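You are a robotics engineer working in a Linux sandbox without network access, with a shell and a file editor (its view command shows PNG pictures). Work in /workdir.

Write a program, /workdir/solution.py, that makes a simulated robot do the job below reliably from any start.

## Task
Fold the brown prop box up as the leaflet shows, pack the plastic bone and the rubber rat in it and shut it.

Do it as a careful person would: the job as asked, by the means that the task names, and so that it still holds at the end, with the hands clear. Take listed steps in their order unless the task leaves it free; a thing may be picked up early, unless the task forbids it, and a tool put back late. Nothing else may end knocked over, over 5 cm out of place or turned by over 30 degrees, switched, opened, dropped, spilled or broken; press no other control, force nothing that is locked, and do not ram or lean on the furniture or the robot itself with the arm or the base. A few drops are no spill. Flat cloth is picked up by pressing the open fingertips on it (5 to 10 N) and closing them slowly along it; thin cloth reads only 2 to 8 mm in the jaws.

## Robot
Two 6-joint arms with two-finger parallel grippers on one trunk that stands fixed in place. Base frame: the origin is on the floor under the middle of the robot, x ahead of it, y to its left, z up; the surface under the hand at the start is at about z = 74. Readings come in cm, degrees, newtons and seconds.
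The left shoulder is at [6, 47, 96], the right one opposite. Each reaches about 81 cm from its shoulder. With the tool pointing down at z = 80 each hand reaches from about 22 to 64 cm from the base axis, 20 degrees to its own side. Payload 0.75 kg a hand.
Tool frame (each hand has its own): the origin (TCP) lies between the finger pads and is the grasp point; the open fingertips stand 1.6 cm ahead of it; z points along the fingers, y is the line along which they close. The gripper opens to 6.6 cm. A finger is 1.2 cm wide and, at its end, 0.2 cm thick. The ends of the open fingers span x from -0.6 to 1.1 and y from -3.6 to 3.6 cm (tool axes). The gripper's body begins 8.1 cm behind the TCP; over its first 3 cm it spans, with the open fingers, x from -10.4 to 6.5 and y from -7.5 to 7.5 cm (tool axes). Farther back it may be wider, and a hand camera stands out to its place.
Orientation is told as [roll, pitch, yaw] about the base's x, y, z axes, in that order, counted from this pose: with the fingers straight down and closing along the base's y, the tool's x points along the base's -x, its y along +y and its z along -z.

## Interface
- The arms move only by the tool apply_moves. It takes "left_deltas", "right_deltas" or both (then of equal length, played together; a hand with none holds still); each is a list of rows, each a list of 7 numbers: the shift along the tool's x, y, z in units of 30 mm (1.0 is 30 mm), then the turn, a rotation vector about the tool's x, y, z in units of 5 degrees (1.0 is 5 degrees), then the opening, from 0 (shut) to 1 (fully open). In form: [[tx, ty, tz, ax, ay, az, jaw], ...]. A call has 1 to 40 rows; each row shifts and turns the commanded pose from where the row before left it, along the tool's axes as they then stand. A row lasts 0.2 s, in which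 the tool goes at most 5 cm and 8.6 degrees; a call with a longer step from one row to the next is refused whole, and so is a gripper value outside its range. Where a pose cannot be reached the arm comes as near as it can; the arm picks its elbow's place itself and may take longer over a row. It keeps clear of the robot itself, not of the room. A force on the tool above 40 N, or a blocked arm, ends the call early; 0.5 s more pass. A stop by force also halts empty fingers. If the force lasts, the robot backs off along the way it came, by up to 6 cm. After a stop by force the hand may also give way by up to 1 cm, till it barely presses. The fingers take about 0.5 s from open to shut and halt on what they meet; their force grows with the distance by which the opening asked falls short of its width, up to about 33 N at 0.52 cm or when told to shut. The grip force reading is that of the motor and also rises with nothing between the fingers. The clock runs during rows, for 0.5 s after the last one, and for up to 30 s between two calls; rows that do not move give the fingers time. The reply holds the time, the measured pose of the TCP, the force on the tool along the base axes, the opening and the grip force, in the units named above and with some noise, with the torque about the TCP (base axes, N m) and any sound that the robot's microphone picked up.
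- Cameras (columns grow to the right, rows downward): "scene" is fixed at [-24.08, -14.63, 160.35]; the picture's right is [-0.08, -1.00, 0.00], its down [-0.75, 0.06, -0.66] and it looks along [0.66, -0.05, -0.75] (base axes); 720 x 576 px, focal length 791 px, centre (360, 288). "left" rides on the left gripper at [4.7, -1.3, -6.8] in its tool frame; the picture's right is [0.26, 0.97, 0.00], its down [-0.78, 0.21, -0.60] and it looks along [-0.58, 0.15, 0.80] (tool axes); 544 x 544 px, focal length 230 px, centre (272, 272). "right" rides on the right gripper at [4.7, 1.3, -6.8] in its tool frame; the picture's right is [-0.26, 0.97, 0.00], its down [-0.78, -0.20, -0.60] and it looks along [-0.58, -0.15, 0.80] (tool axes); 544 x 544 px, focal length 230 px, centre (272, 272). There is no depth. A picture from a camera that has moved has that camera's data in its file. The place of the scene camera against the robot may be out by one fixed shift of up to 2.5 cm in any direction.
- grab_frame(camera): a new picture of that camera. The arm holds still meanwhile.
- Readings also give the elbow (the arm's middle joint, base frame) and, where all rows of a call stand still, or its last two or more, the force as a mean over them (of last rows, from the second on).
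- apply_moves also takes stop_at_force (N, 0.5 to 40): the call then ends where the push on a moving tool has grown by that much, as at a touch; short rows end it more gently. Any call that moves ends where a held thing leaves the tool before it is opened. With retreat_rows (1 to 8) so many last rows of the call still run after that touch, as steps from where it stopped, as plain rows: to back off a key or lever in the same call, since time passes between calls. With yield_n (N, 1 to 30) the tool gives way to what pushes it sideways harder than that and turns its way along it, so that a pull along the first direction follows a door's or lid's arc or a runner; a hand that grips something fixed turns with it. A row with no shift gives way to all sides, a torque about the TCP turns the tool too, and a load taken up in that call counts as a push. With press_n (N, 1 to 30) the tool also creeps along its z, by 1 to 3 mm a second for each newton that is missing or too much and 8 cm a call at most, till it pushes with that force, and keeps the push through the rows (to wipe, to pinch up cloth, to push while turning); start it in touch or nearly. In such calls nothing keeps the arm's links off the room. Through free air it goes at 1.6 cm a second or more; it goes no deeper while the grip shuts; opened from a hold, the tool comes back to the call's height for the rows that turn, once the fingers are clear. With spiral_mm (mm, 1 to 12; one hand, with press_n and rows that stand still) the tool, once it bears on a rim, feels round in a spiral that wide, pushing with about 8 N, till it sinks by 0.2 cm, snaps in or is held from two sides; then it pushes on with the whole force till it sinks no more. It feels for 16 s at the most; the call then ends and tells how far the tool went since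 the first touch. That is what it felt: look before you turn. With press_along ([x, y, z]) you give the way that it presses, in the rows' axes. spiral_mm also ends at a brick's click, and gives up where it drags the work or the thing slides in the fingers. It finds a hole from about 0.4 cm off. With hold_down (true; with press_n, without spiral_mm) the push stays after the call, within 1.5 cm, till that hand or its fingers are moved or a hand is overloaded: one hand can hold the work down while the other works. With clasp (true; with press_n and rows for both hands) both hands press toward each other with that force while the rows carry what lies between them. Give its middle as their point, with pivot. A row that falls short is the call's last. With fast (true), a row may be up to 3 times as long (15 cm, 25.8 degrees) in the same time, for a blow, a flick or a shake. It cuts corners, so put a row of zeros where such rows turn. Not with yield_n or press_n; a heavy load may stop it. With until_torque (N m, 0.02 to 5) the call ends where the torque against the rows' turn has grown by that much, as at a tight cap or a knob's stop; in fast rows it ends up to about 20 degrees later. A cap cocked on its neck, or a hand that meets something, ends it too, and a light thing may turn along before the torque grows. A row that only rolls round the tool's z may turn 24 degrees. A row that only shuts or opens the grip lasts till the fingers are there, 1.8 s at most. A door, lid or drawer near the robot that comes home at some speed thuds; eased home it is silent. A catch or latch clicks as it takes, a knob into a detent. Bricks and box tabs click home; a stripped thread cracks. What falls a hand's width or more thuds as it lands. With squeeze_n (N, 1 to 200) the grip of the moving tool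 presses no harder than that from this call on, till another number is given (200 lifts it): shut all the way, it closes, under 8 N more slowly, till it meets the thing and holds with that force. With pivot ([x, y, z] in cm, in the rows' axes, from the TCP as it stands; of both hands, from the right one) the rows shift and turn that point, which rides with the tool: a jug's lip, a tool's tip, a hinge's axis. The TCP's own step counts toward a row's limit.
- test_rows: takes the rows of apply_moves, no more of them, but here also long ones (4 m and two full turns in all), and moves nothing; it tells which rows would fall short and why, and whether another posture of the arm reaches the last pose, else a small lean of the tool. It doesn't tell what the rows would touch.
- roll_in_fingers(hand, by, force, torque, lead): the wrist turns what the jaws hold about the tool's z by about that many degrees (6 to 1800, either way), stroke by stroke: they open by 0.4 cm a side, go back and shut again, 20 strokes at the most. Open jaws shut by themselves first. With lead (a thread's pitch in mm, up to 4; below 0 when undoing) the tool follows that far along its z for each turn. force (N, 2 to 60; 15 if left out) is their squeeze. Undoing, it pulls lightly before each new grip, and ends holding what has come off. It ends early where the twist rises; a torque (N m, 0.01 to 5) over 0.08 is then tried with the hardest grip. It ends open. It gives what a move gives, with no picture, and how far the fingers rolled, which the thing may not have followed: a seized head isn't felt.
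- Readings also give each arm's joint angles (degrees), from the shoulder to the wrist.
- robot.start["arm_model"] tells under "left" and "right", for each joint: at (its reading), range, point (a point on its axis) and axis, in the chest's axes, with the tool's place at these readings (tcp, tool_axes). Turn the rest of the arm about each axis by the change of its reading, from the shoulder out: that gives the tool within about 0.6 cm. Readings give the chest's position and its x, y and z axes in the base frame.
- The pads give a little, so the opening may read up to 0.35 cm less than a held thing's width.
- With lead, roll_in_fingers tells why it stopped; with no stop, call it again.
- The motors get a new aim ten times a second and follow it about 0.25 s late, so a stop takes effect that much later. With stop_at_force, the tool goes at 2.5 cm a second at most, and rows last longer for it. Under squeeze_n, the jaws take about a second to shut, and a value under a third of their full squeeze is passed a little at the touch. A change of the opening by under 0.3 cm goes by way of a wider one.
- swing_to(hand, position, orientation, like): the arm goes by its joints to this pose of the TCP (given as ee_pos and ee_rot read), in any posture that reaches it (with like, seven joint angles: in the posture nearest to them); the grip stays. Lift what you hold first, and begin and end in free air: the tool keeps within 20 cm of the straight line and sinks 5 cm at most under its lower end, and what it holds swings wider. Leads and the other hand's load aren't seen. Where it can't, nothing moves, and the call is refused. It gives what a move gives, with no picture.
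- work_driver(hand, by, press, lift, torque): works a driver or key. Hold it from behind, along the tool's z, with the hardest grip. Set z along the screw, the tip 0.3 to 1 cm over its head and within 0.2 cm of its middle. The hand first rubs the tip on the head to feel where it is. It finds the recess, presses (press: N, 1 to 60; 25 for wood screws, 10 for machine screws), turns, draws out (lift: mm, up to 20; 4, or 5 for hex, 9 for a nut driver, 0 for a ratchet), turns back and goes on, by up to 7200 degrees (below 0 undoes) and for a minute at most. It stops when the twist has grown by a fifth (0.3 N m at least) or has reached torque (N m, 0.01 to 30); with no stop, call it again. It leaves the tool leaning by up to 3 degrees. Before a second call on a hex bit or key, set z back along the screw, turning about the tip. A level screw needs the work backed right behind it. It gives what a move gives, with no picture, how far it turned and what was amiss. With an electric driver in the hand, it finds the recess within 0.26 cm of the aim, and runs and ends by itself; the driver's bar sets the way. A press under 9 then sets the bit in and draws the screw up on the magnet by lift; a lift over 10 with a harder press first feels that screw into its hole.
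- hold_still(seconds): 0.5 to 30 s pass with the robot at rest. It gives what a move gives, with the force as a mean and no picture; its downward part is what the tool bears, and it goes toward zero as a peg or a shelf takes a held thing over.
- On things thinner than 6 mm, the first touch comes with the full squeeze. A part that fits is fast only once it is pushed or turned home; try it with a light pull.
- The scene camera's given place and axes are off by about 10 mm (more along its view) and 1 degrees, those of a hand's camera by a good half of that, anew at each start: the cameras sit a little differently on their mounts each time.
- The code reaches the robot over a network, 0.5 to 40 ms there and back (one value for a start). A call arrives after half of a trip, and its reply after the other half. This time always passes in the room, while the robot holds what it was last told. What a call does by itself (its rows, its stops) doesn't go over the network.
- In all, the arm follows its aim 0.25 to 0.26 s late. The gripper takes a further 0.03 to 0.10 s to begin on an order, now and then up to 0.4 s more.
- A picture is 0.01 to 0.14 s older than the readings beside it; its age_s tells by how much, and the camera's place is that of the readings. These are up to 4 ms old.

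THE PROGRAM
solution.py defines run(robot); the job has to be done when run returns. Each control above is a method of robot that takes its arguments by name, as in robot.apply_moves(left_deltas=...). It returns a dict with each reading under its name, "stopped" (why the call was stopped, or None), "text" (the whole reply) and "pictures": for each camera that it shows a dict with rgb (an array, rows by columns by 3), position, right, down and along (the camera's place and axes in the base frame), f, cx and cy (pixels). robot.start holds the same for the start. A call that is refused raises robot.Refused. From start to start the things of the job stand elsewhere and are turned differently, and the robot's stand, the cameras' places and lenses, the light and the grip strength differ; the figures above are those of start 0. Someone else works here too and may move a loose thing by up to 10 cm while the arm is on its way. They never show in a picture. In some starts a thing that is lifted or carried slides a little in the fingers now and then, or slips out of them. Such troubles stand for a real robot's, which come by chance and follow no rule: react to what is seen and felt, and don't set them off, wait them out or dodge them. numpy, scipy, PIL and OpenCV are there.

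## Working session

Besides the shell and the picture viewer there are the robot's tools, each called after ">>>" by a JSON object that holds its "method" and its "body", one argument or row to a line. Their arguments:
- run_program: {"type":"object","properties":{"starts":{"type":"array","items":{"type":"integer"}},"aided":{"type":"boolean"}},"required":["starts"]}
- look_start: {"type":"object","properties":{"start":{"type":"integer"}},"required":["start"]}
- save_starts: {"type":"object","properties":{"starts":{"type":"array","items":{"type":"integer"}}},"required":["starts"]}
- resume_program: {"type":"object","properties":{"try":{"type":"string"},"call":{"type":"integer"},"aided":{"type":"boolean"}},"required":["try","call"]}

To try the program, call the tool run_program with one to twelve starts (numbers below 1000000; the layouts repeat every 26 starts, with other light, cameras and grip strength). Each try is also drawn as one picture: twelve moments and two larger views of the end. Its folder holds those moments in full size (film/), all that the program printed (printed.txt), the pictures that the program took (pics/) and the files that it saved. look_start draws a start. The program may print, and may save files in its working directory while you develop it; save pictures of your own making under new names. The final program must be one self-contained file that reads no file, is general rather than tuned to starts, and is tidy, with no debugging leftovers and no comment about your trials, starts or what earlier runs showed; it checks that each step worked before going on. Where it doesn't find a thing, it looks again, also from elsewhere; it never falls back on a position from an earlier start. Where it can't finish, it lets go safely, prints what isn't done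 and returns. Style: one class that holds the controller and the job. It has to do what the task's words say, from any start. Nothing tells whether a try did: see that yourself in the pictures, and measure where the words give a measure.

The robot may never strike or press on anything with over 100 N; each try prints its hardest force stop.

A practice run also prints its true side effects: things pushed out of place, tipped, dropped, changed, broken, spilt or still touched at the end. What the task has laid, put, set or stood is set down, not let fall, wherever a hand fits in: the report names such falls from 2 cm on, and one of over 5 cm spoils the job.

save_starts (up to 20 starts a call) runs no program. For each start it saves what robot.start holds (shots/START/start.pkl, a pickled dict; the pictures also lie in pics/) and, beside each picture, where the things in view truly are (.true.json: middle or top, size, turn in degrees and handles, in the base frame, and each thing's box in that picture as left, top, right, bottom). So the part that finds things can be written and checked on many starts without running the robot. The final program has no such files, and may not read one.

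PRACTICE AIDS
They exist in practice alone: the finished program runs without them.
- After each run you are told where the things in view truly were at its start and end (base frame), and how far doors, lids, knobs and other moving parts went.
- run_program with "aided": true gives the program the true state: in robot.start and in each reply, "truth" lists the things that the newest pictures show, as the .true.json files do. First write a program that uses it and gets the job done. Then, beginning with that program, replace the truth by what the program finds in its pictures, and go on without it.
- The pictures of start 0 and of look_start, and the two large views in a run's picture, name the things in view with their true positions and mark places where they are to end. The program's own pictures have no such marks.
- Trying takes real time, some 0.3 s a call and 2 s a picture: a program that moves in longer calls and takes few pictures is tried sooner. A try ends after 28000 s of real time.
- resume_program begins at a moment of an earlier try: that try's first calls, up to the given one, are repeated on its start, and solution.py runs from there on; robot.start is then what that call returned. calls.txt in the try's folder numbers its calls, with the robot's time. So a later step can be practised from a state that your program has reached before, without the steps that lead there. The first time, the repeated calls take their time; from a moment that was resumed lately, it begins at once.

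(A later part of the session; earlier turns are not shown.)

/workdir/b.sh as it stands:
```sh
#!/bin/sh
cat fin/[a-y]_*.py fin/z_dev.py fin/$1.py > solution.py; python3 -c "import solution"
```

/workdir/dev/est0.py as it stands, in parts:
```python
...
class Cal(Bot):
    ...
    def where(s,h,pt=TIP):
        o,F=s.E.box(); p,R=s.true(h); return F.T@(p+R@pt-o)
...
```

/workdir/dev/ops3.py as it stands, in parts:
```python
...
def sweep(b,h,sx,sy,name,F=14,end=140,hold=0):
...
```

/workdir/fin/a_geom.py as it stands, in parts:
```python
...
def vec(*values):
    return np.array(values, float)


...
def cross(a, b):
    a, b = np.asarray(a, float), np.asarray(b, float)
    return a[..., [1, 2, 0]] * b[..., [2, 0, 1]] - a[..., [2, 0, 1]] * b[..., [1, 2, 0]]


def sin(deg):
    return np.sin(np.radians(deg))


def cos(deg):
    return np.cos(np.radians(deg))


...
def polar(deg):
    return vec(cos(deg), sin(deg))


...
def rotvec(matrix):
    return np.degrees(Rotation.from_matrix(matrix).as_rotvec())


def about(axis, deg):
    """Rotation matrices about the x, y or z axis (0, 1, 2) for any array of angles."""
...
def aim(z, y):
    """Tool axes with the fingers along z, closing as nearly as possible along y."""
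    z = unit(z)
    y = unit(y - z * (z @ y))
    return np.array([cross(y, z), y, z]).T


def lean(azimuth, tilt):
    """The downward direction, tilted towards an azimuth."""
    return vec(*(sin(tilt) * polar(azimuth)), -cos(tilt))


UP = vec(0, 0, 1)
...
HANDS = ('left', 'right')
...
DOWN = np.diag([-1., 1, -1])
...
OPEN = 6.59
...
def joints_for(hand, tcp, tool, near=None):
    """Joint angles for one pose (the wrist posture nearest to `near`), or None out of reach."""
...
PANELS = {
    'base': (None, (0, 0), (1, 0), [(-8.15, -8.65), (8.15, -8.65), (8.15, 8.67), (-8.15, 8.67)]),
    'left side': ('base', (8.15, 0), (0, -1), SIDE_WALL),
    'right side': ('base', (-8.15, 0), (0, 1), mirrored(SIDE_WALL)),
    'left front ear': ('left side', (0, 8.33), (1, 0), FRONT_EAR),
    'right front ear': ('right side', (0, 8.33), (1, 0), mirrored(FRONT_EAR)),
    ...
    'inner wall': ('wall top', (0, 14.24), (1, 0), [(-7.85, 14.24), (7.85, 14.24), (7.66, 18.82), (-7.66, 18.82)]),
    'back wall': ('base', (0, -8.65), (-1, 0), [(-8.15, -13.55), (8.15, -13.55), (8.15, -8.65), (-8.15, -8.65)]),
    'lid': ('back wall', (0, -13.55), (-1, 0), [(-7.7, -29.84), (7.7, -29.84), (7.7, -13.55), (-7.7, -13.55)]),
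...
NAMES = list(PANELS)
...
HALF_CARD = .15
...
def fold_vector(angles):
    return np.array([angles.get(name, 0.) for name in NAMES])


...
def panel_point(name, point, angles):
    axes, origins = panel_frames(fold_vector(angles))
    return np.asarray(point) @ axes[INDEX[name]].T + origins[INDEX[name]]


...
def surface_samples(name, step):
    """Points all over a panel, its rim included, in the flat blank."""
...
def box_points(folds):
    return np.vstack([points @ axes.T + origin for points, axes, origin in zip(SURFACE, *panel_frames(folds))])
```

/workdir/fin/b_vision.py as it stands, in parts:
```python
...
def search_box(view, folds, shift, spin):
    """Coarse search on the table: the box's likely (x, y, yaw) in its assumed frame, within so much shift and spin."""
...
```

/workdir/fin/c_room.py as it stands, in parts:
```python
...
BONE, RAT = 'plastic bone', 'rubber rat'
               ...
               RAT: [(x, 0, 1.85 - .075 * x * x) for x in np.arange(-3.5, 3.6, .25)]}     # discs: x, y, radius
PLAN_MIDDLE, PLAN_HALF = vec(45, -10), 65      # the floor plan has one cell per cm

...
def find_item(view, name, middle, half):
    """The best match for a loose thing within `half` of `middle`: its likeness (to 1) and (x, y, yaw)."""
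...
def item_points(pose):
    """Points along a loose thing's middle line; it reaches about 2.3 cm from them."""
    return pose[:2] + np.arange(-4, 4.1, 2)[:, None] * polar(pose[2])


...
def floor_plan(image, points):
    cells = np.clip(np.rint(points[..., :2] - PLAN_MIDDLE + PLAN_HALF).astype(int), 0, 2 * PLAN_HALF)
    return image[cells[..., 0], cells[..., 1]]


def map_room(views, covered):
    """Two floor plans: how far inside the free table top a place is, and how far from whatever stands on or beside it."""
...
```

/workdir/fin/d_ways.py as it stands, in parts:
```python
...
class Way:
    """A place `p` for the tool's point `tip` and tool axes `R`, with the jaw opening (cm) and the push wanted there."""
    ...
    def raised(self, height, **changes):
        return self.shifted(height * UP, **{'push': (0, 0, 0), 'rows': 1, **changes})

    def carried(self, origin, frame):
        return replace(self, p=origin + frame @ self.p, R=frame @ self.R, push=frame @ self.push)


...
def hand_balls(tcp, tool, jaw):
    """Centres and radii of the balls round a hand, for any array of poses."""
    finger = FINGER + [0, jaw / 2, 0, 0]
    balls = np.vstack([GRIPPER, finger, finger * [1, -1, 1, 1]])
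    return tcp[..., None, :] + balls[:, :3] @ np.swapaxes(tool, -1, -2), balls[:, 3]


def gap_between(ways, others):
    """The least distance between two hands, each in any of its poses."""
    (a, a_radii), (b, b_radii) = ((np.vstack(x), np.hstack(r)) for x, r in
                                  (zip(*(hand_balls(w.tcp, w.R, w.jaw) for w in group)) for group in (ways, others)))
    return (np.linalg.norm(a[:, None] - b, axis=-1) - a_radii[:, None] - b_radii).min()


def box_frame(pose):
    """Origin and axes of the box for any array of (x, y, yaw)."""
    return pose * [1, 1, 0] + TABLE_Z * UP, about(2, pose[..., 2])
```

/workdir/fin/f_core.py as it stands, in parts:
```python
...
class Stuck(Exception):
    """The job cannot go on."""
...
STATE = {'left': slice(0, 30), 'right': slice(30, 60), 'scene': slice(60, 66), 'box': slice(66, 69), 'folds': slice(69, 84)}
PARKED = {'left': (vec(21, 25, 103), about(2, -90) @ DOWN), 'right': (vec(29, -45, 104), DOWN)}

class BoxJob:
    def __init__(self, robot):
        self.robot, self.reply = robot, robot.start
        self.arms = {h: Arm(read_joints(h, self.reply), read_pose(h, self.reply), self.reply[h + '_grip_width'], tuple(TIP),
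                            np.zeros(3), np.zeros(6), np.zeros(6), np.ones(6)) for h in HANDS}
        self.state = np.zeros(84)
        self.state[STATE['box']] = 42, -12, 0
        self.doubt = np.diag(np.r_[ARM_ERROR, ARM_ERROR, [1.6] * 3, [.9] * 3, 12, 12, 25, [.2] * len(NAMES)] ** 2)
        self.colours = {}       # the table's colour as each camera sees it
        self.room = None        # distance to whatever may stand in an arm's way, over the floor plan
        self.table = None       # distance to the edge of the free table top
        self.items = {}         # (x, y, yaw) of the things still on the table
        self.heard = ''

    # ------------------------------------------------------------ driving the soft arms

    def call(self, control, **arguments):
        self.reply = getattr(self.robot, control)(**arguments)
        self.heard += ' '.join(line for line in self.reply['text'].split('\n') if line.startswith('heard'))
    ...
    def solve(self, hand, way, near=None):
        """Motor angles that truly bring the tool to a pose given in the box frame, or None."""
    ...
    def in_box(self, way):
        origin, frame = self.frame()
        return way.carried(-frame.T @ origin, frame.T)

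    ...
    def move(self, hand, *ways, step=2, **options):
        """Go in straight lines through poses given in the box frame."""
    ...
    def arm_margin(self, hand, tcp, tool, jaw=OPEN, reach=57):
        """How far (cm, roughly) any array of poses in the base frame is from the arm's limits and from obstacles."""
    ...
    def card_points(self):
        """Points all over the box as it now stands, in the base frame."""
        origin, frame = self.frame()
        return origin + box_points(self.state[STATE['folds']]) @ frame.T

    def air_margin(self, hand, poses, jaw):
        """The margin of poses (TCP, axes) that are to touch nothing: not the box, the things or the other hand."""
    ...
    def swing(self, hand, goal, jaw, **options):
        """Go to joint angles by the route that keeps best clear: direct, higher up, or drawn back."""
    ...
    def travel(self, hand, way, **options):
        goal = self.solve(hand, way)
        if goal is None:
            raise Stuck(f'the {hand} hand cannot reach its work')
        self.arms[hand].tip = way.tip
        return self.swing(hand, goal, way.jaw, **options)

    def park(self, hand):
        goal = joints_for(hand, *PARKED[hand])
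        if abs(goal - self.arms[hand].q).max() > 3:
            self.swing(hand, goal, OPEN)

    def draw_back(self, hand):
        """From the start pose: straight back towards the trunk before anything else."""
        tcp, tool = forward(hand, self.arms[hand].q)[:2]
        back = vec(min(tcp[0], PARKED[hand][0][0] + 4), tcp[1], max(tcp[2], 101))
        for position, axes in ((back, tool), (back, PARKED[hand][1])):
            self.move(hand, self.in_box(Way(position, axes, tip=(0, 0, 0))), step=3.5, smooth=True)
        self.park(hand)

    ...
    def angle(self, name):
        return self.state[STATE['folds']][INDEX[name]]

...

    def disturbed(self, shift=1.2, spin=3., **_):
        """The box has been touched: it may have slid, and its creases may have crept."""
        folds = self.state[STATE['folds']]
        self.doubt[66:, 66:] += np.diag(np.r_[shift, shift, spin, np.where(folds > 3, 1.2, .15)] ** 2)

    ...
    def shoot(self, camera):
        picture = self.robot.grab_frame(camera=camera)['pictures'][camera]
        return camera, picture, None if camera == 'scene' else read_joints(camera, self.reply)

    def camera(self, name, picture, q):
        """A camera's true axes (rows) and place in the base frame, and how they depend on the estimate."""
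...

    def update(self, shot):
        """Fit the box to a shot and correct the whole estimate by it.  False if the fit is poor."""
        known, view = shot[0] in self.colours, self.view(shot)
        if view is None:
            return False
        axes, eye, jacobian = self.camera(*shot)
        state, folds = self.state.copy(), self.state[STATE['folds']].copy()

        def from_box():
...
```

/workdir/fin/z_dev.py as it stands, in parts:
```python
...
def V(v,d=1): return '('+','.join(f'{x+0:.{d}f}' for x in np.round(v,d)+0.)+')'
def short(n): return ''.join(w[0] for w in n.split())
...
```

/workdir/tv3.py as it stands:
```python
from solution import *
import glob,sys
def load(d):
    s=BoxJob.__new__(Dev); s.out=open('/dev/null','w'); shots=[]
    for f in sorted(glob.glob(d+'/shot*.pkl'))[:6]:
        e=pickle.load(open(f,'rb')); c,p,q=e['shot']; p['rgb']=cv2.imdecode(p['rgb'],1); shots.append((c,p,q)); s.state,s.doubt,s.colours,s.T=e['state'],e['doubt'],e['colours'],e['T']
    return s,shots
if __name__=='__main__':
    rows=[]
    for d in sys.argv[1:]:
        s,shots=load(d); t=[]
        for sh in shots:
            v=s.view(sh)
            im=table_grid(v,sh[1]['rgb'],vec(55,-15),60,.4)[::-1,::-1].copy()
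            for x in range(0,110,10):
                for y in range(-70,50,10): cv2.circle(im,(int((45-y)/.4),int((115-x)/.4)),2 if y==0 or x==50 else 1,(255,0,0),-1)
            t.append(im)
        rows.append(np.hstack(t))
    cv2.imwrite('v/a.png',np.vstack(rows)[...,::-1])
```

View /workdir/v/a.png

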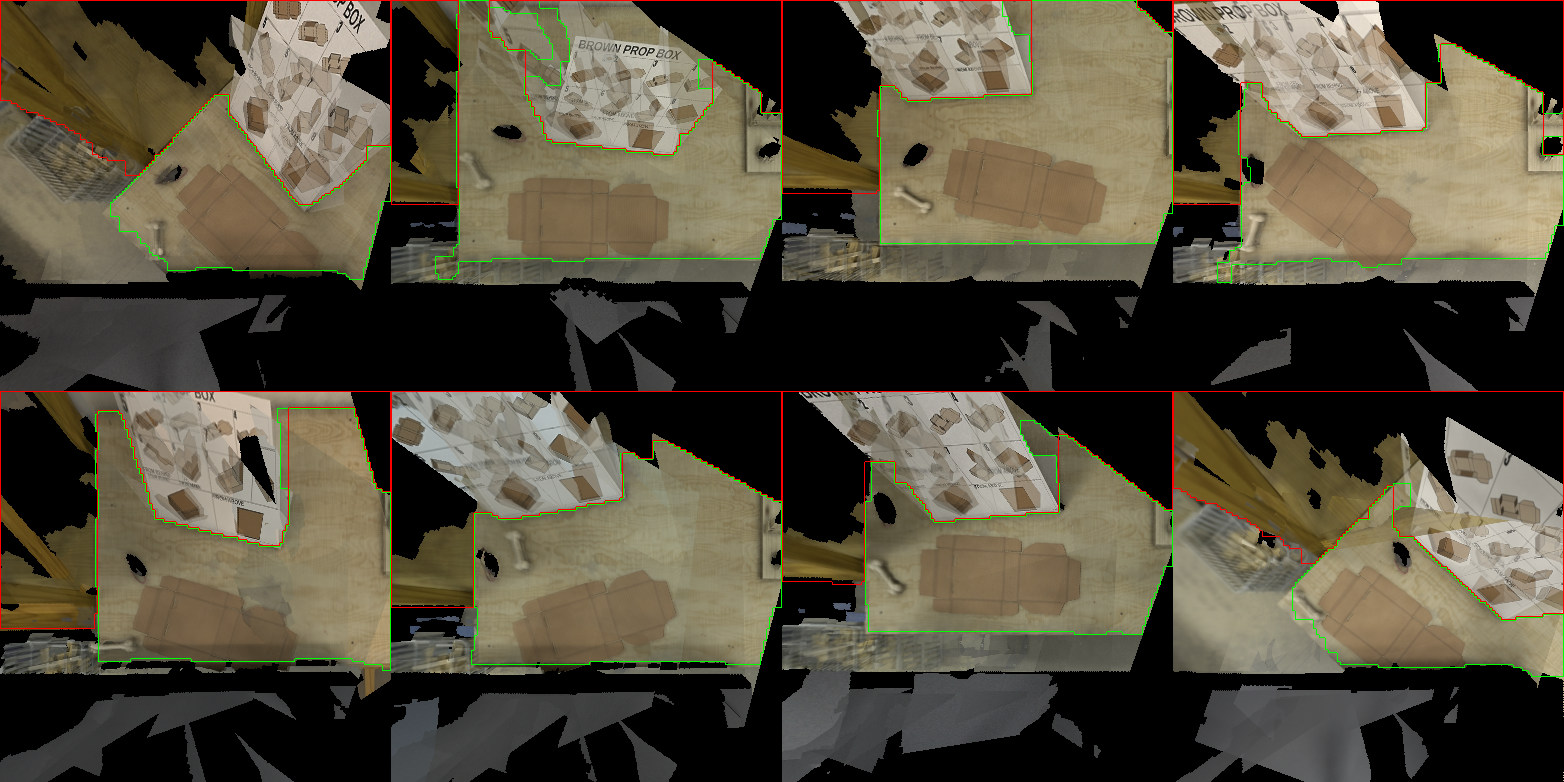

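```bash
cd /workdir; cat > fin/e_steps.py <<'E'


# ---------------------------------------------------------------- how each fold is made

@dataclass
class Flap:
    """Folding with one hand: a fingertip holds the card down inside the crease while the other works the panel."""
    hinge: np.ndarray
    out: np.ndarray
    length: float
    along: np.ndarray
    slant: float
    corner: int

    def way(self, inside, z, roll, width, jaw=None, press=0, rows=1):
        """The inner fingertip at (inside, z) from the crease, the outer one `width` from it and `roll` higher."""
        closing = self.out * cos(roll) + UP * sin(roll)
        fingers = (self.out * sin(roll) - UP * cos(roll)) * cos(self.slant) + self.along * sin(self.slant)
        tool = aim(fingers, -self.corner * np.sign(cross(closing, fingers) @ self.along) * closing)
        return Way(self.hinge + self.out * inside + UP * z + closing * width / 2, tool,
                   np.clip(width if jaw is None else jaw, 0, OPEN), -press * UP, rows, (1.1 if self.corner > 0 else -.6, 0, 1.7))

    def span(self, inside, roll, angle):
        """The opening at which the outer finger meets the panel's free edge."""
        return (self.length * polar(angle) - [inside, HALF_CARD]) @ polar(roll)

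    def gap(self, inside, roll, angle):
        """The opening at which the outer finger meets the panel anywhere."""
        face = np.linspace(0, self.length)[:, None] * polar(angle) + HALF_CARD * polar(angle - 90) - [inside, .1]
        height = face @ polar(roll + 90)
        return np.clip((face @ polar(roll) - .06 * height)[height > min(0, height.max() - .01)].max(), .3, OPEN)

    def outlooks(self):
        return [self.way(self.length + beyond - OPEN / 2, 9, 0, OPEN) for beyond in (4, 2, 0, -2, -4)]


# The two sweeps of an ear: the inner fingertip's distance and bearing from the corner, by how much the
# jaws lead the ear at some of its angles, the slants that serve, and the ear's first and last angle
EAR_SWEEPS = ((4.8, 170, ((0, 70), (25, 8)), (0, 10, -10, 20), (0, 74)),
              (4.6, 242, ((33, 60, 100, 145), (22, 32, 25, 5)), (20, 10, 27), (33, 150)))
EAR_CARD = {name: np.vstack([surface_samples(name, .2) + z * UP for z in (-HALF_CARD, HALF_CARD)]) for name in NAMES if 'ear' in name}


@dataclass
class Ear:
    """Turning an ear in: one fingertip holds the base down and the other sweeps round it."""
    name: str
    sweep: tuple
    slant: float
    flip: int

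    def way(self, angle, z=.2, press=0, rows=1, wider=0):
        distance, bearing, lead = self.sweep[:3]
        mirror = vec(1 if 'left' in self.name else -1, 1 if 'front' in self.name else -1, 1)
        anchor = mirror * vec(*(distance * polar(bearing) + [8.15, 8.33]), 0)
        card, width = panel_point(self.name, EAR_CARD[self.name], {self.name: angle, PANELS[self.name][0]: 88}), 5
        for _ in range(2):
            roll = max(4.5, np.degrees(.25 / max(width, 2)))
            closing, side, up = (about(2, angle + np.interp(angle, *lead)) @ about(1, -roll) @ about(0, -self.slant)).T * mirror
            foot = anchor + .6 * abs(side[2]) * UP
            sideways, outward, height = np.array([side, closing, up]) @ (card - foot - .3 * UP).T
            width = (outward - .07 * height - 4 * np.max([0 * height, -height, abs(sideways) - .6 - .39 * height], 0)).max()
        width = np.clip(width + wider, 0, OPEN)
        return Way(foot + z * UP + closing * width / 2, aim(-up, self.flip * closing), width, -press * UP, rows)

    def outlooks(self):
        return [replace(self.way(angle, 9.5, wider=3), jaw=OPEN) for angle in (self.sweep[-1][0], 70)]


@dataclass
class Across:
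    """Poses for work across the box, given by y and z; the hand rolls about the box's x axis."""
    x: float = 0
    flip: int = -1
    slant: float = 0

    def between(self, point, roll, width=0, jaw=None, push=(0, 0), rows=1):
        """By the point between the fingertips."""
        up = vec(-sin(self.slant), *(cos(self.slant) * polar(90 - roll)))
        return Way(vec(self.x, *point), aim(-up, self.flip * vec(0, *polar(180 - roll))),
                   np.clip(width if jaw is None else jaw, 0, OPEN), vec(0, *push), rows)

    def front(self, point, roll, width=0, *more, **named):
        """By the fingertip on the front wall's side."""
        return self.between(point + width / 2 * polar(180 - roll), roll, width, *more, **named)

    # The front wall, in three pieces: the wall itself, its narrow top, and the inner wall

    def under_inner_wall(self, angle):
        roll, hinge = np.interp(angle, [30, 90], [46, 56]), vec(13.56, HALF_CARD) + HALF_CARD * polar(angle - 90)
        point = hinge + (5.2 * polar(angle) - 1.3 * polar(90 - roll) if angle < 90 - roll else 3.9 * polar(angle))
        point += max(0, .2 - point[1]) / cos(roll) * polar(90 - roll)
        return self.front(point, roll, 2.5, push=3 * min(1, angle / 15) * polar(angle + 90) - [0, 2 * (angle < 12)], rows=2)

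    def round_inner_wall(self, wall, top, width, out=0, lift=0, rows=2):
        roll = max(-5, 85 - top - wall)
        point = vec(8.67, HALF_CARD) + 5.1 * polar(wall) + (2.8 + out) * polar(90 - roll)
        return self.between(point, roll, width, push=lift * polar(wall + 90), rows=rows)

    def under_front_wall(self, wall, off=0):
        point = vec(8.67, HALF_CARD) + (.3 + off) * polar(wall - 90) + 4 * polar(wall)
        return self.front(np.maximum(point, .4), 50, push=3 * (off == 0) * polar(wall + 90), rows=2)

    def rolling_in(self, stage, off=0):
        """One finger behind the front wall, the other turning the inner wall down into the tray."""
        wall, top, inner, depth, roll, *push = (np.interp(stage, range(len(ROLLING)), column) for column in ROLLING.T)
        total, width = wall + top + inner, 4.3
        point = panel_point('inner wall', (0, 14.24 + depth, -HALF_CARD), {'front wall': wall, 'wall top': top, 'inner wall': inner})[1:]
        point += (off + np.interp(total, [100, 150, 200], [.2, .15, 0])) * polar(total - 90)
        if stage >= 3:
            foot = vec(8.67, HALF_CARD) + HALF_CARD * polar(wall - 90) - point
            to_face = np.linalg.solve(np.array([polar(-roll), polar(wall)]).T, foot)[0]
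            width = max(to_face, (foot + 4.9 * polar(wall)) @ (polar(-roll) - .07 * polar(90 - roll)), .9)
        return self.between(point + width / 2 * polar(-roll), roll, width, push=push)

    def on_wall_top(self, z, out=0, press=0, rows=1):
        return self.between(vec(8.82 + out, z) - .55 * polar(48), 48, 1.1, push=(0, -press), rows=rows)

    # The back wall, the lid and its flap

    def round_lid_flap(self, rise, flap, width, out=0, lift=0, rows=2):
        flap -= .15 * rise
        point = lid_point(.9 * rise, .1 * rise, 16.29) + (2 + out) * polar(180 - rise - flap)
        return self.between(point, rise + flap - 90, width, push=lift * polar(90 - rise), rows=rows)

    def behind_lid(self, wall, lid, along, roll, width=0, push=1.5, off=.2, rows=2):
        point = lid_point(wall, lid, along) + off * polar(270 - wall - lid) + (width / 2 + .1) * polar(-roll)
        return self.between(point, roll, width, push=push * polar(90 - wall - lid), rows=rows)

    def tucking(self, slope, y, push, below=2.3):
        """The front finger at y, `below` the flap's crease; the rear one on the lid, which stands at this slope."""
        point = vec(y, 5.05 + 16.29 * sin(slope) - below)
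        roll = min(np.arange(-50, 30, .25), key=lambda r: abs((point + 6.69 * polar(180 - r) + [8.9, -5.05]) @ polar(90 + slope) - .2))
        return self.front(point, roll, OPEN, push=push, rows=3)

    def closing(self, wall, lid, flap):
        """The poses that swing the lid over, hook its flap in and lead it down, in groups."""
        along = 11 + 2.2 * cos(flap) / sin(flap)
        return [[self.behind_lid(wall, lid, 14, -65, push=0), self.behind_lid(wall + 15, lid + 5, 14, -65),
                 self.behind_lid(max(70, wall + 20), lid + 16, 13.5, -65)],
                [self.behind_lid(85, max(22, lid + 18), 13, -60), self.behind_lid(88, max(35, lid + 20), 12.5, -55)],
                [self.behind_lid(88, 47, along, -50), self.behind_lid(88, 47, along, -50, OPEN, rows=5),
                 self.behind_lid(87, 55, along, -18, OPEN)],
                [self.tucking(32, 5.4, (-1, -1)), self.tucking(25, 6.3, (-1.5, -1))],
                [self.tucking(19, 6.9, (-2, -1)), self.tucking(15, 7.1, (-2, -1))],
                [self.tucking(12, 7.3, (-2, -2)), self.tucking(9, 7.6, (-1, -2), 2)]]

    def on_lid(self, z, press=0, rows=4):
        return self.between((5.6, z), -14, OPEN, push=(0, -press), rows=rows)


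# front wall, wall top, inner wall; the finger's place on the inner wall; the hand's roll; its push along y and z
ROLLING = np.array([(42, 52, 1, 2.6, 48, 0, 0), (52, 62, 3, 2.6, 50, -1, -1), (62, 70, 5, 2.6, 52, -2, -1.5),
                    (74, 72, 5, 2.6, 54, -4, -1), (81, 77, 5, 2.7, 48, -4, -2.5), (83, 88, 7, 2.8, 38, -3, -4),
                    (85, 93, 14, 3.1, 28, -3, -5), (89, 96, 30, 3.3, 19, -3, -6), (90, 97, 46, 4, 12, -3, -5)])


def lid_point(wall, lid, along):
    return vec(-8.65, HALF_CARD) + 4.9 * polar(180 - wall) + along * polar(180 - wall - lid)


# ---------------------------------------------------------------- the steps, and what room each needs

class Role:
    """The ways in which one hand can do its part of a step; each option is (means, key poses, merit)."""

    def __init__(self, hand, options, reach=57):
        self.hand, self.reach = hand, reach
        self.means, groups, self.merits = zip(*options)
        self.ways = [way for group in groups for way in group]
        self.starts = np.cumsum([0] + [len(group) for group in groups[:-1]])
        self.tcps, self.tools = np.array([w.tcp for w in self.ways]), np.array([w.R for w in self.ways])


class Step:
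    """The hands' roles, the folds made before, and the points of the blank that need the table under them."""

    def __init__(self, roles, folds, support=()):
        self.roles, self.support = roles, np.array([(x, y) for x in (-6.5, 6.5) for y in (-7, 7)] + list(support))
        self.card = box_points(fold_vector(folds))
        self.outline = np.array([panel_point(name, (*corner, 0), folds) for name in NAMES for corner in PANELS[name][3]])
        low = [centre[:2] + radius * polar(a) for role in roles for way in role.ways
               for centre, radius in zip(*hand_balls(way.tcp, way.R, way.jaw)) if centre[2] - radius < 3.2 for a in range(0, 360, 60)]
        self.zone = cKDTree(np.vstack([self.card[:, :2]] + low))


def clearance(way, obstacles):
    """How far a hand, but for its fingertips, stays from the points in a tree."""
    centres, radii = hand_balls(way.tcp, way.R, way.jaw)
    return (obstacles.query(centres)[0] - radii).min()


def raised_card(folds):
    points = box_points(folds)
    return np.vstack([points[points[:, 2] > 1], 99 * UP])


def flap_role(hinge, out, length, slants, rolls=(-4, 12, 28, 42)):
    flaps = [Flap(vec(*hinge, 0), vec(*out, 0), length, side * vec(out[1], out[0], 0), slant, corner)
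             for side in (1, -1) for slant in slants for corner in (1, -1)]
    return Role('right', [(f, [f.way(-1, .3, roll, 6) for roll in rolls] + [f.way(-4, .3, 0, 6), f.way(-2, 9, 0, 6)],
                           .15 * f.corner - .02 * f.slant) for f in flaps])


def ear_role(name, sweep):
    ears = [Ear(name, sweep, slant, flip) for slant in sweep[3] for flip in (1, -1)]
    return Role('right', [(e, e.outlooks()[:1] + [e.way(a) for a in np.linspace(*sweep[-1], 4)], -.2 * sweep[3].index(e.slant))
                          for e in ears])


def holder_role(hand, point, tilts, azimuths, others, folds):
    """Shut fingertips that hold the blank down at a point, clear of the card and of the other hand's poses."""
    card, options = cKDTree(raised_card(fold_vector(folds))), []
    for tilt, azimuth, yaw in product(tilts, azimuths, range(0, 360, 30)):
        tool = aim(lean(azimuth, tilt), vec(*polar(yaw), 0))
        way = Way(vec(*point), tool, 0, tip=(.25 - .6 * np.clip(8 * tool[2, 0], -1, 1), 0, 1.68))
        room = min(gap_between([way], others) - 1.5, clearance(way, card) - .5)
        if room > 0:
            options.append((way, [way, way.raised(10)], .3 * min(room, 2) - .01 * tilt))
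    return Role(hand, sorted(options, key=lambda option: -option[2])[:30])


def plan_steps():
    """All steps in their order."""
    steps, folds, left = {}, {}, Across()

    def add(name, roles, result, support=()):
        steps[name] = Step(roles, dict(folds), support)
        folds.update(result)

    for name, x in (('left side', 1), ('right side', -1)):
        add(name, [flap_role((8.15 * x, 0), (x, 0), 4.9, (10, 16))], {name: 85}, [(13 * x, 0)])
    for name in ('left front ear', 'right front ear', 'left back ear', 'right back ear'):
        add(name, [ear_role(name, sweep) for sweep in EAR_SWEEPS], {name: 78})
    add('inner wall', [flap_role((0, 13.56), (0, 1), 5.22, (12, 17), (-4, 12, 28))], {}, [(0, 19.5)])

    lifting = [[a.front((21, 3), 46, 2.5), a.front((22, 9), 46, 2.5)] + [a.under_inner_wall(angle) for angle in (5, 60, 104)]
               for a in [Across(-3)]][0]
    add('wall top', [Role('left', [(Across(-3), lifting, 0)]),
                     holder_role('right', (0, 10.8, .2), (30, 36), (75, 90, 105), lifting, folds)], {'wall top': 52}, [(-3, 20.5)])
    rolling = [left.round_inner_wall(0, 52, 3.2, 8), left.round_inner_wall(0, 52, 3.2), left.round_inner_wall(35, 52, 0),
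               left.under_front_wall(15), left.under_front_wall(88), left.front((8.8, .2), 2, 3.3)]
    rolling += [left.rolling_in(stage) for stage in (0, 3, 6, 8)]
    add('front wall', [Role('left', [(left, rolling, 0)], 59),
                       holder_role('right', (0, -5, .2), (15, 22, 28), range(0, 181, 30), rolling, folds)],
        {'front wall': 90, 'wall top': 90, 'inner wall': 90}, [(0, 13)])
    pressing = [Way(vec(0, 7.95, 5.3), aim(lean(60, tilt), vec(flip, 0, 0)), 0) for tilt in (18, 10) for flip in (1, -1)]
    add('wall rim', [Role('right', [(way, [way, way.raised(7)], -.1 * (i // 2)) for i, way in enumerate(pressing)])], {})

    for name, x in (('left lid wing', 1), ('right lid wing', -1)):
        add(name, [flap_role((7.7 * x, -23.3), (x, 0), 3.98, (12, 18))], {name: 95}, [(12 * x, -23.3), (0, -28)])
    add('lid flap', [flap_role((0, -29.84), (0, -1), 4.05, (12, 18))], {'lid flap': 70}, [(0, -34.5)])

    hands = [Across(0, flip, slant) for flip in (1, -1) for slant in (0, 10)]
    raising = Role('right', [(a, [a.round_lid_flap(rise, 70, 0) for rise in (0, 30, 60, 80)]
                              + [a.round_lid_flap(rise, 70, 3.5, 7) for rise in (0, 40)], -.02 * a.slant) for a in hands], 59)
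    add('back wall', [raising, holder_role('left', (-1, 2.2, .2), (25, 31, 37), (-85, -70, -55, -40), raising.ways[:2], folds)],
        {'back wall': 28})
    holding = [Across(-5).on_wall_top(5.2), Across(-5).on_wall_top(11, 4)]
    hands = [Across(2.5, -1, slant) for slant in (10, 5)]
    shutting = [(a, [a.between((-35, 20), -45), a.behind_lid(28, 0, 14, -65, off=4), a.on_lid(5.6)]
                 + [group[-1] for group in a.closing(28, 0, 70)], .03 * a.slant) for a in hands]
    add('lid', [Role('right', shutting, 59), Role('left', [(Across(-5), holding, 0)])], {})
    return steps
E
cat > fin/g_plan.py <<'E'

    # ------------------------------------------------------------ looking about

    def role_margins(self, role, poses):
        """The margin of each of a role's options (columns) with the box at each of some poses (rows)."""
        origin, frame = box_frame(poses)
        margin = self.arm_margin(role.hand, origin[:, None] + role.tcps @ np.swapaxes(frame, 1, 2),
                                 frame[:, None] @ role.tools, 4, role.reach)[0]
        return np.minimum.reduceat(margin, role.starts, 1)

    def in_the_clear(self, hand, ways):
        """Those of some poses in the box frame that the hand can take in free air, with their margins."""
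        goals = [way.carried(*self.frame()) for way in ways]
        return self.air_margin(hand, [(goal.tcp, goal.R) for goal in goals], OPEN) - 1.5

    def overviews(self, hand, target, heights):
        """Poses from which a hand's camera sees a point of the box frame well, with the joint angles for them."""
        ways = []
        for (azimuth, tilt), yaw, height in product([(0, 0), *product(range(0, 360, 60), (20, 38))], range(0, 360, 30), heights):
            tool = aim(lean(azimuth, tilt), vec(*polar(yaw), 0))
            sight = tool @ vec(-.4, 0, .9)
            if sight[2] < -.6:
                ways.append(Way(vec(*target, 0) + sight * (height + 8) / sight[2] - tool @ vec(4.5, 0, -8.4), tool))
        margins = self.in_the_clear(hand, ways)
        found = [(way, self.solve(hand, way)) for way, margin in zip(ways, margins) if margin > min(1.5, margins.max() - 1)]
        return [(way, q) for way, q in found if q is not None]

    def study(self, hand, count):
        """Look at the box from very different postures, which shows where the hand truly is against its readings."""
        self.studied.add(hand)
        self.park(HANDS[hand == 'left'])
        targets = ((0, 0), (0, -16)) if hand == 'right' else ((0, 4), (0, 12))
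        postures = np.array([q for target in targets for _, q in self.overviews(hand, target, (9, 14))])
        if not len(postures):
            return
        chosen, weight = [self.arms[hand].q], vec(1, 1, 1, 1.5, 1.5, .5)
        for _ in range(count):
            chosen.append(postures[np.linalg.norm((postures[:, None] - chosen) * weight, axis=-1).min(1).argmax()])
        for q in sorted(chosen[1:], key=lambda q: q[5] * (1 if chosen[0][5] < 0 else -1)):
            self.swing(hand, q, OPEN)
            self.look(hand)

    def locate(self, hand, outlooks):
        """Look at the box from the first of these poses that is in the clear; if that fails, from elsewhere."""
        margins = self.in_the_clear(hand, outlooks)
        way = outlooks[np.argmax(margins > min(0, margins.max() - .1))]
        here = self.here(hand)
        if self.fresh == hand and np.linalg.norm(here.tcp - way.tcp) < 2.5 and np.linalg.norm(rotvec(here.R.T @ way.R)) < 10:
            return
        self.travel(hand, replace(way, jaw=OPEN))
        if not self.look(hand):
            self.find_box(hand)
            self.travel(hand, replace(way, jaw=OPEN))
            self.look(hand)

    def find_box(self, hand):
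        for height in (15, 21, 26):
            postures = [q for _, q in self.overviews(hand, (0, -2), (height,))]
            for sign in (1, -1) if postures else ():
                self.swing(hand, min(postures, key=lambda q: abs(q[5] + 60 * sign) + abs(q[3]) + abs(q[4] - 80)), OPEN)
                if self.look(hand):
                    return
        if not self.look('scene'):
            raise Stuck('the box cannot be made out')

    def survey(self):
        """Find the box, the two things and the free part of the table."""
        for hand in ('right', 'left'):
            self.draw_back(hand)
        shots = [self.shoot('scene')]
        found = self.update(shots[0])
        for x, y, tilt, flip in ((37, -42, -25, 1), (39, -25, 0, 1), (40, -12, 20, 1), (40, -4, 42, 1), (37, -8, 32, -1)):
            self.swing('right', joints_for('right', vec(x, y, 104), aim(lean(90, tilt), vec(-flip, 0, 0))), OPEN)
            shots.append(self.shoot('right'))
            found |= self.update(shots[-1])
        if not found:
            self.find_box('right')
        views = [self.view(shot) for shot in shots if shot[0] in self.colours]
        sightings = {name: max((find_item(v, name, vec(48, 2), 30) for v in views), key=lambda x: x[0]) for name in (RAT, BONE)}
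        self.items = {name: pose for name, (score, pose) in sightings.items() if score > ITEM_SEEN}
        self.table, self.room = map_room(views, np.vstack([self.card_points()[:, :2], *map(item_points, self.items.values())]))
        for name in sightings.keys() - self.items.keys():
            self.find_thing(name)

    # ------------------------------------------------------------ where the box should lie

    def place_margin(self, step, poses):
        """How well the box lies on the table at some poses, as far as a step needs."""
        origin, frame = box_frame(poses)
        support, card = (origin[:, None, :2] + points[:, :2] @ np.swapaxes(frame[:, :2, :2], 1, 2) for points in (step.support, step.outline))
        return np.min([2 * floor_plan(self.table, support).min(1), floor_plan(self.table, card).min(1) + 9,
                       floor_plan(self.room, card).min(1) - 1.5, card[..., 1].min(1) + 62,
                       (card[..., 0] - np.where(step.outline[:, 2] > 1, 21, 17)).min(1)], 0)

    def step_margin(self, step, poses):
        margin = self.place_margin(step, poses)
        for role in step.roles:
            hopeful = np.flatnonzero(margin > -4)
            for part in np.array_split(hopeful, len(hopeful) // 400 + 1) if len(hopeful) else ():
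                margin[part] = np.minimum(margin[part], self.role_margins(role, poses[part]).max(1))
        return margin

    @staticmethod
    def item_gap(zone, poses, points):
        """The gap between a zone in the box frame, at some poses, and a thing along `points`."""
        local = (points - poses[..., None, :2]) @ about(2, poses[..., 2])[..., :2, :2]
        return zone.query(local, distance_upper_bound=12)[0].min(-1) - 2.3

    def route(self, name):
        """Where the box should lie for this step and each later one: well within reach, with few moves."""
        names = list(self.steps)[list(self.steps).index(name):]
        poses, values, value = np.vstack([self.state[STATE['box']], STATIONS]), [], np.zeros(1)
        for step in map(self.steps.get, names[::-1]):
            if step not in self.margins:
                self.margins[step] = self.step_margin(step, STATIONS)
            margin = np.r_[self.step_margin(step, poses[:1]), self.margins[step]]
            cost = .12 * np.maximum(3 - margin, 0) ** 2 + 2 * np.maximum(.3 - margin, 0)
            for item in self.items.values():
                cost += .3 * (self.item_gap(step.zone, poses, item_points(item)) < 1.5)
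            value = cost + np.minimum(value, value.min() + 1.3)
            values.insert(0, value)
        chosen = [0]
        for value in values:
            effort = abs(poses - poses[chosen[-1]]) @ [.01, .01, .02]
            chosen.append(np.argmin(value + effort + (effort > 0)))
        return dict(zip(names, poses[chosen[1:]]))

    def choose(self, name):
        """The best means for each role of a step, with the box where it is."""
        pose = self.state[STATE['box']][None]
        return [role.means[np.argmax(np.minimum(self.role_margins(role, pose)[0], 2.5) + role.merits)] for role in self.steps[name].roles]

    def arrange(self, name, outlooks):
        """Bring the box to where a step can be done, clear the way and have a close look; gives the means for the step."""
        step = self.steps[name]
        hand = step.roles[0].hand
        for attempt in range(6):
            route = self.route(name)
            if self.clear_way(route):
                continue
            if attempt < 5 and (route[name] != self.state[STATE['box']]).any():
                self.drag(route[name])
                continue
            if hand not in self.studied:
                self.study(hand, 7)
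            self.park(HANDS[hand == 'left'])
            before = self.state[STATE['box']].copy()
            self.locate(hand, outlooks(*self.choose(name)))
            if abs(self.state[STATE['box']] - before) @ [1, 1, .3] < 1.5:
                break
        if self.step_margin(step, self.state[STATE['box']][None])[0] < -2:
            raise Stuck(f'there is no room to fold the {name}')
        return self.choose(name)

    def drag_path(self, goal):
        """Poses from here to a goal; a card turns easily only while it slides, so a long turn goes round in circles."""
        start = self.state[STATE['box']]
        change = goal - start
        laps = np.ceil(max(0, abs(change[2]) / 2.5 - np.linalg.norm(change[:2])) / 8)
        t = np.linspace(0, 1, 8 + 12 * int(laps))[:, None]
        return start + t * change + 1.3 * np.hstack([1 - cos(360 * laps * t), sin(360 * laps * t), 0 * t])

    def drag(self, goal):
        """Slide the box over the table with both open fingertips pressed on it."""
        self.park('left')
        obstacles = cKDTree(np.vstack([raised_card(self.state[STATE['folds']])]
                                      + [np.c_[item_points(pose), [2] * 5] for pose in self.packed.values()]))
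        points = [(0, 0), (0, -4.5), (0, 5)] + [(0, -21)] * bool(self.angle('back wall') < 8)
        options = []
        for point, yaw, slant in product(points, range(0, 360, 30), (-28, -14, 0, 14, 28)):
            way = Way(vec(*point, .2), about(2, yaw) @ about(1, slant) @ DOWN, tip=(.25 + .85 * np.sign(slant), 0, 1.68))
            if clearance(way, obstacles) > .6:
                options.append((way, [way, way.raised(9)], -.02 * abs(slant) - .02 * abs(point[1])))
        role = Role('right', options)
        path = self.drag_path(goal)
        origin, frame = box_frame(path)
        support = floor_plan(self.table, origin[:, None] + np.array([way.p for way in role.means]) @ np.swapaxes(frame, 1, 2)) - 4
        way = role.means[np.argmax(np.minimum(self.role_margins(role, path), support).min(0).clip(None, 3) + role.merits)]
        self.locate('right', [way.raised(9)])
        way = replace(way, push=-14 * UP)
        self.touch_down('right', way)
        self.move('right', *(self.in_box(way.carried(*box_frame(pose))) for pose in self.drag_path(goal)), step=1.2, smooth=True)
        self.state[STATE['box']] = goal
        self.lift_off('right', 9)
        self.disturbed(1.5, 7)
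        self.locate('right', [way.raised(9)])

    def touch_down(self, hand, way):
        """Come down on the card and press as `way` says."""
        self.move(hand, way.raised(1))
        self.move(hand, replace(way, push=-3 * UP, rows=3), replace(way, rows=4))

    def lift_off(self, hand, height=10):
        way = self.here(hand)
        self.move(hand, way.raised(0, rows=4), way.raised(1.3, rows=3), way.raised(height), learn=False)
E
python3 - <<'E'
import re
p='fin/f_core.py'; s=open(p).read()
s=s.replace("""        self.items = {}         # (x, y, yaw) of the things still on the table
        self.heard = ''
""","""        self.items = {}         # (x, y, yaw) of the things still on the table
        self.packed = {}        # (x, y, yaw) in the box frame of those in the box
        self.steps, self.margins = plan_steps(), {}
        self.studied = set()    # the hands whose errors have been measured
        self.fresh = None       # the camera that has seen the box since it was last touched
        self.heard = ''
""")
s=s.replace("def disturbed(self, shift=1.2, spin=3., **_):","def disturbed(self, shift=1.2, spin=3.):")
s=s.replace("""        folds = self.state[STATE['folds']]
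        self.doubt[66:, 66:]""","""        folds, self.fresh = self.state[STATE['folds']], None
        self.doubt[66:, 66:]""")
s=s.replace("""PARKED = {""","""STATIONS = np.array(list(product(range(30, 55, 2), range(-34, 5, 2), range(-42, 43, 6))), float)
PARKED = {""")
a=s.index("    def update(self, shot):"); 
s=s[:a]+'''    def interpret(self, shot, view, doubt):
        """Fit the box to a shot: the share and number of outline points matched, and the corrected estimate."""
        axes, eye, jacobian = self.camera(*shot)
        state, folds = self.state.copy(), self.state[STATE['folds']].copy()

        def from_box():
            origin, frame = box_frame(state[STATE['box']])
            view.axes, view.eye = axes @ frame, frame.T @ (eye - origin)
            return origin, frame

        origin, frame = from_box()
        shift, _, spin = np.sqrt(np.diag(doubt)[STATE['box']])
        if shift > 3.5:
            found = search_box(view, folds, min(2.5 * shift, 32), min(3 * spin, 72))
            state[STATE['box']] += *(frame[:2, :2] @ found[:2]), found[2]
            origin, frame = from_box()
        link = np.zeros((6 + len(NAMES), len(state)))
        link[:6, STATE[shot[0]]], link[6:, STATE['folds']] = jacobian, np.eye(len(NAMES))
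        link[[0, 1, 5], [66, 67, 68]], link[:3, 68] = -1, -np.radians(cross(UP, eye - origin))
        link[:6] = np.kron(np.eye(2), frame.T) @ link[:6]
        prior = link @ doubt @ link.T + np.diag(np.r_[[.05] * 3, [.1] * 3, [.3] * len(NAMES)] ** 2)
        change, left, hits, share = self.fit(view, folds, prior)
        gain = doubt @ link.T @ np.linalg.inv(prior)
        doubt = doubt - gain @ (prior - left) @ gain.T
        return share, hits, state + gain @ change, (doubt + doubt.T) / 2

    fit = staticmethod(fit_box)

    def update(self, shot, roaming=True):
        """Correct the estimate by a shot; if it fits badly, allow that the box has been moved.  False if nothing fits."""
        known, view = shot[0] in self.colours, self.view(shot)
        if view is None:
            return False
        share, hits, state, doubt = self.interpret(shot, view, self.doubt)
        if roaming and share < .85:
            folds = np.where(self.state[STATE['folds']] > 20, 5, 0)
            moved = self.interpret(shot, view, self.doubt + np.diag(np.r_[np.zeros(66), 5, 5, 9, folds] ** 2))
            if moved[0] > max(share + .1, .8) and moved[1] > hits:
                share, hits, state, doubt = moved
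        if hits < 35 or share < .7:
            if not known:
                del self.colours[shot[0]]
            return False
        self.state, self.doubt, self.fresh = state, doubt, shot[0]
        return True

    def look(self, camera, **options):
        return self.update(self.shoot(camera), **options)
'''
open(p,'w').write(s)
p='fin/c_room.py'; s=open(p).read()
s=s.replace("PLAN_MIDDLE, PLAN_HALF =","ITEM_SEEN = .66     # the least likeness that counts as a sighting\nPLAN_MIDDLE, PLAN_HALF =")
open(p,'w').write(s)
E
./b.sh x1; cat > tp1.py <<'E'
from tv3 import *
t0=time.time(); steps=plan_steps(); print('steps',time.time()-t0,[(n,[len(r.means) for r in st.roles]) for n,st in steps.items()])
for k in sys.argv[1:]:
    s=BoxJob.__new__(BoxJob); s.steps=steps; s.margins={}; s.table,s.room,s.items,s.state=pickle.load(open(f'v/map{k}.pkl','rb'))
    t0=time.time(); r=s.route('left side'); t1=time.time(); s.route('left side')
    print(k,V(s.state[66:69],0),f'{t1-t0:.1f}s {time.time()-t1:.2f}s'); last=None; o=''
    for n,p in r.items():
        if last is None or (p!=last).any(): o+='\n   '+V(p,0)
        last=p; o+=f" {short(n)}{s.step_margin(steps[n],p[None])[0]:.1f}/{s.margins[steps[n]].max():.0f}"+''.join(i[-1] for i,q in s.items.items() if s.item_gap(steps[n].zone,p,item_points(q))<1.5)
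    print(o[1:])
E
python3 tp1.py 0 1 7 12 17 20 23 24
```

```text
steps 0.5263891220092773 [('left side', [8]), ('right side', [8]), ('left front ear', [8, 6]), ('right front ear', [8, 6]), ('left back ear', [8, 6]), ('right back ear', [8, 6]), ('inner wall', [8]), ('wall top', [1, 29]), ('front wall', [1, 30]), ('wall rim', [4]), ('left lid wing', [8]), ('right lid wing', [8]), ('lid flap', [8]), ('back wall', [4, 30]), ('lid', [2, 1])]
0 (37,-23,-43) 1.7s 0.23s
   (42,-18,-30) ls0.8/2t rs0.8/2t lfe0.8/2t rfe0.8/2t lbe0.8/3t rbe0.8/4t
   (30,-12,0) iw0.4/0e
   (34,-8,-6) wt1.0/2e fw2.4/3e wr2.5/4e llw2.5/5e
   (48,-10,-30) rlw2.1/4t lf3.0/3t
   (36,-12,-12) bw1.6/2 l1.8/2
1 (38,-3,-1) 2.7s 0.10s
   (40,-24,6) ls2.3/5 rs2.5/4 lfe3.6/6 rfe3.6/5 lbe2.8/5 rbe3.6/7 iw2.8/4
   (36,-8,6) wt4.7/5 fw2.6/4 wr5.6/7 llw3.3/6 rlw1.7/6 lf4.2/8 bw3.8/4 l2.9/5
7 (49,-19,-12) 3.3s 0.15s
   (44,-24,-12) ls1.6/4 rs3.6/5 lfe2.7/5 rfe3.6/8 lbe3.6/6 rbe3.6/8 iw1.6/6
   (38,-8,12) wt3.0/5e fw1.6/2e wr3.0/9 llw3.0/7 rlw3.0/6 lf3.0/8 bw3.0/4 l1.8/5
12 (45,5,-36) 3.8s 0.09s
   (40,-20,-12) ls3.3/5 rs3.1/5 lfe3.7/6 rfe4.0/6 lbe5.1/6 rbe5.8/8 iw1.1/6 wt2.7/5
   (38,-8,6) fw1.9/4 wr6.3/8 llw4.8/7 rlw3.4/6 lf6.3/8 bw3.7/4 l2.8/5
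17 (33,-9,-16) 2.9s 0.13s
   (40,-24,6) ls3.0/5 rs2.5/5 lfe3.6/6 rfe3.6/5 lbe2.6/5 rbe3.6/7 iw2.8/4 wt1.3/2
   (34,-12,12) fw0.5/1e wr2.9/8 llw2.9/6 rlw2.5/6 lf2.9/8 bw2.3/4 l0.3/4
20 (31,-6,17) 4.1s 0.13s
   (40,-22,18) ls2.9/5 rs2.8/5 lfe5.1/6 rfe5.0/8 lbe5.7/6 rbe5.9/8 iw3.6/7
   (36,-10,6) wt2.2/4 fw1.5/2 wr5.6/9 llw5.1/8 rlw1.7/6 lf5.6/8 bw3.4/5 l2.5/5
23 (49,-10,-3) 2.9s 0.11s
   (44,-24,-6) ls1.5/4 rs3.0/4 lfe2.8/5 rfe3.6/6 lbe3.6/6 rbe3.6/8 iw2.0/5
   (40,-8,12) wt3.7/5 fw1.4/3 wr5.0/8 llw3.0/6 rlw4.9/6 lf5.0/8 bw3.1/4 l2.0/5
24 (34,-13,-37) 1.3s 0.18s
   (40,-14,-24) ls1.0/2et rs1.0/2e lfe0.3/2 rfe1.0/2 lbe1.0/3 rbe1.0/4
   (32,-14,-6) iw0.5/0e
   (36,-8,-6) wt2.2/2e fw1.6/3e wr2.2/4 llw2.2/4
   (36,-2,6) rlw1.4/3e lf1.4/4e bw1.3/2e
   (34,-4,-12) l-0.2/-0e
```

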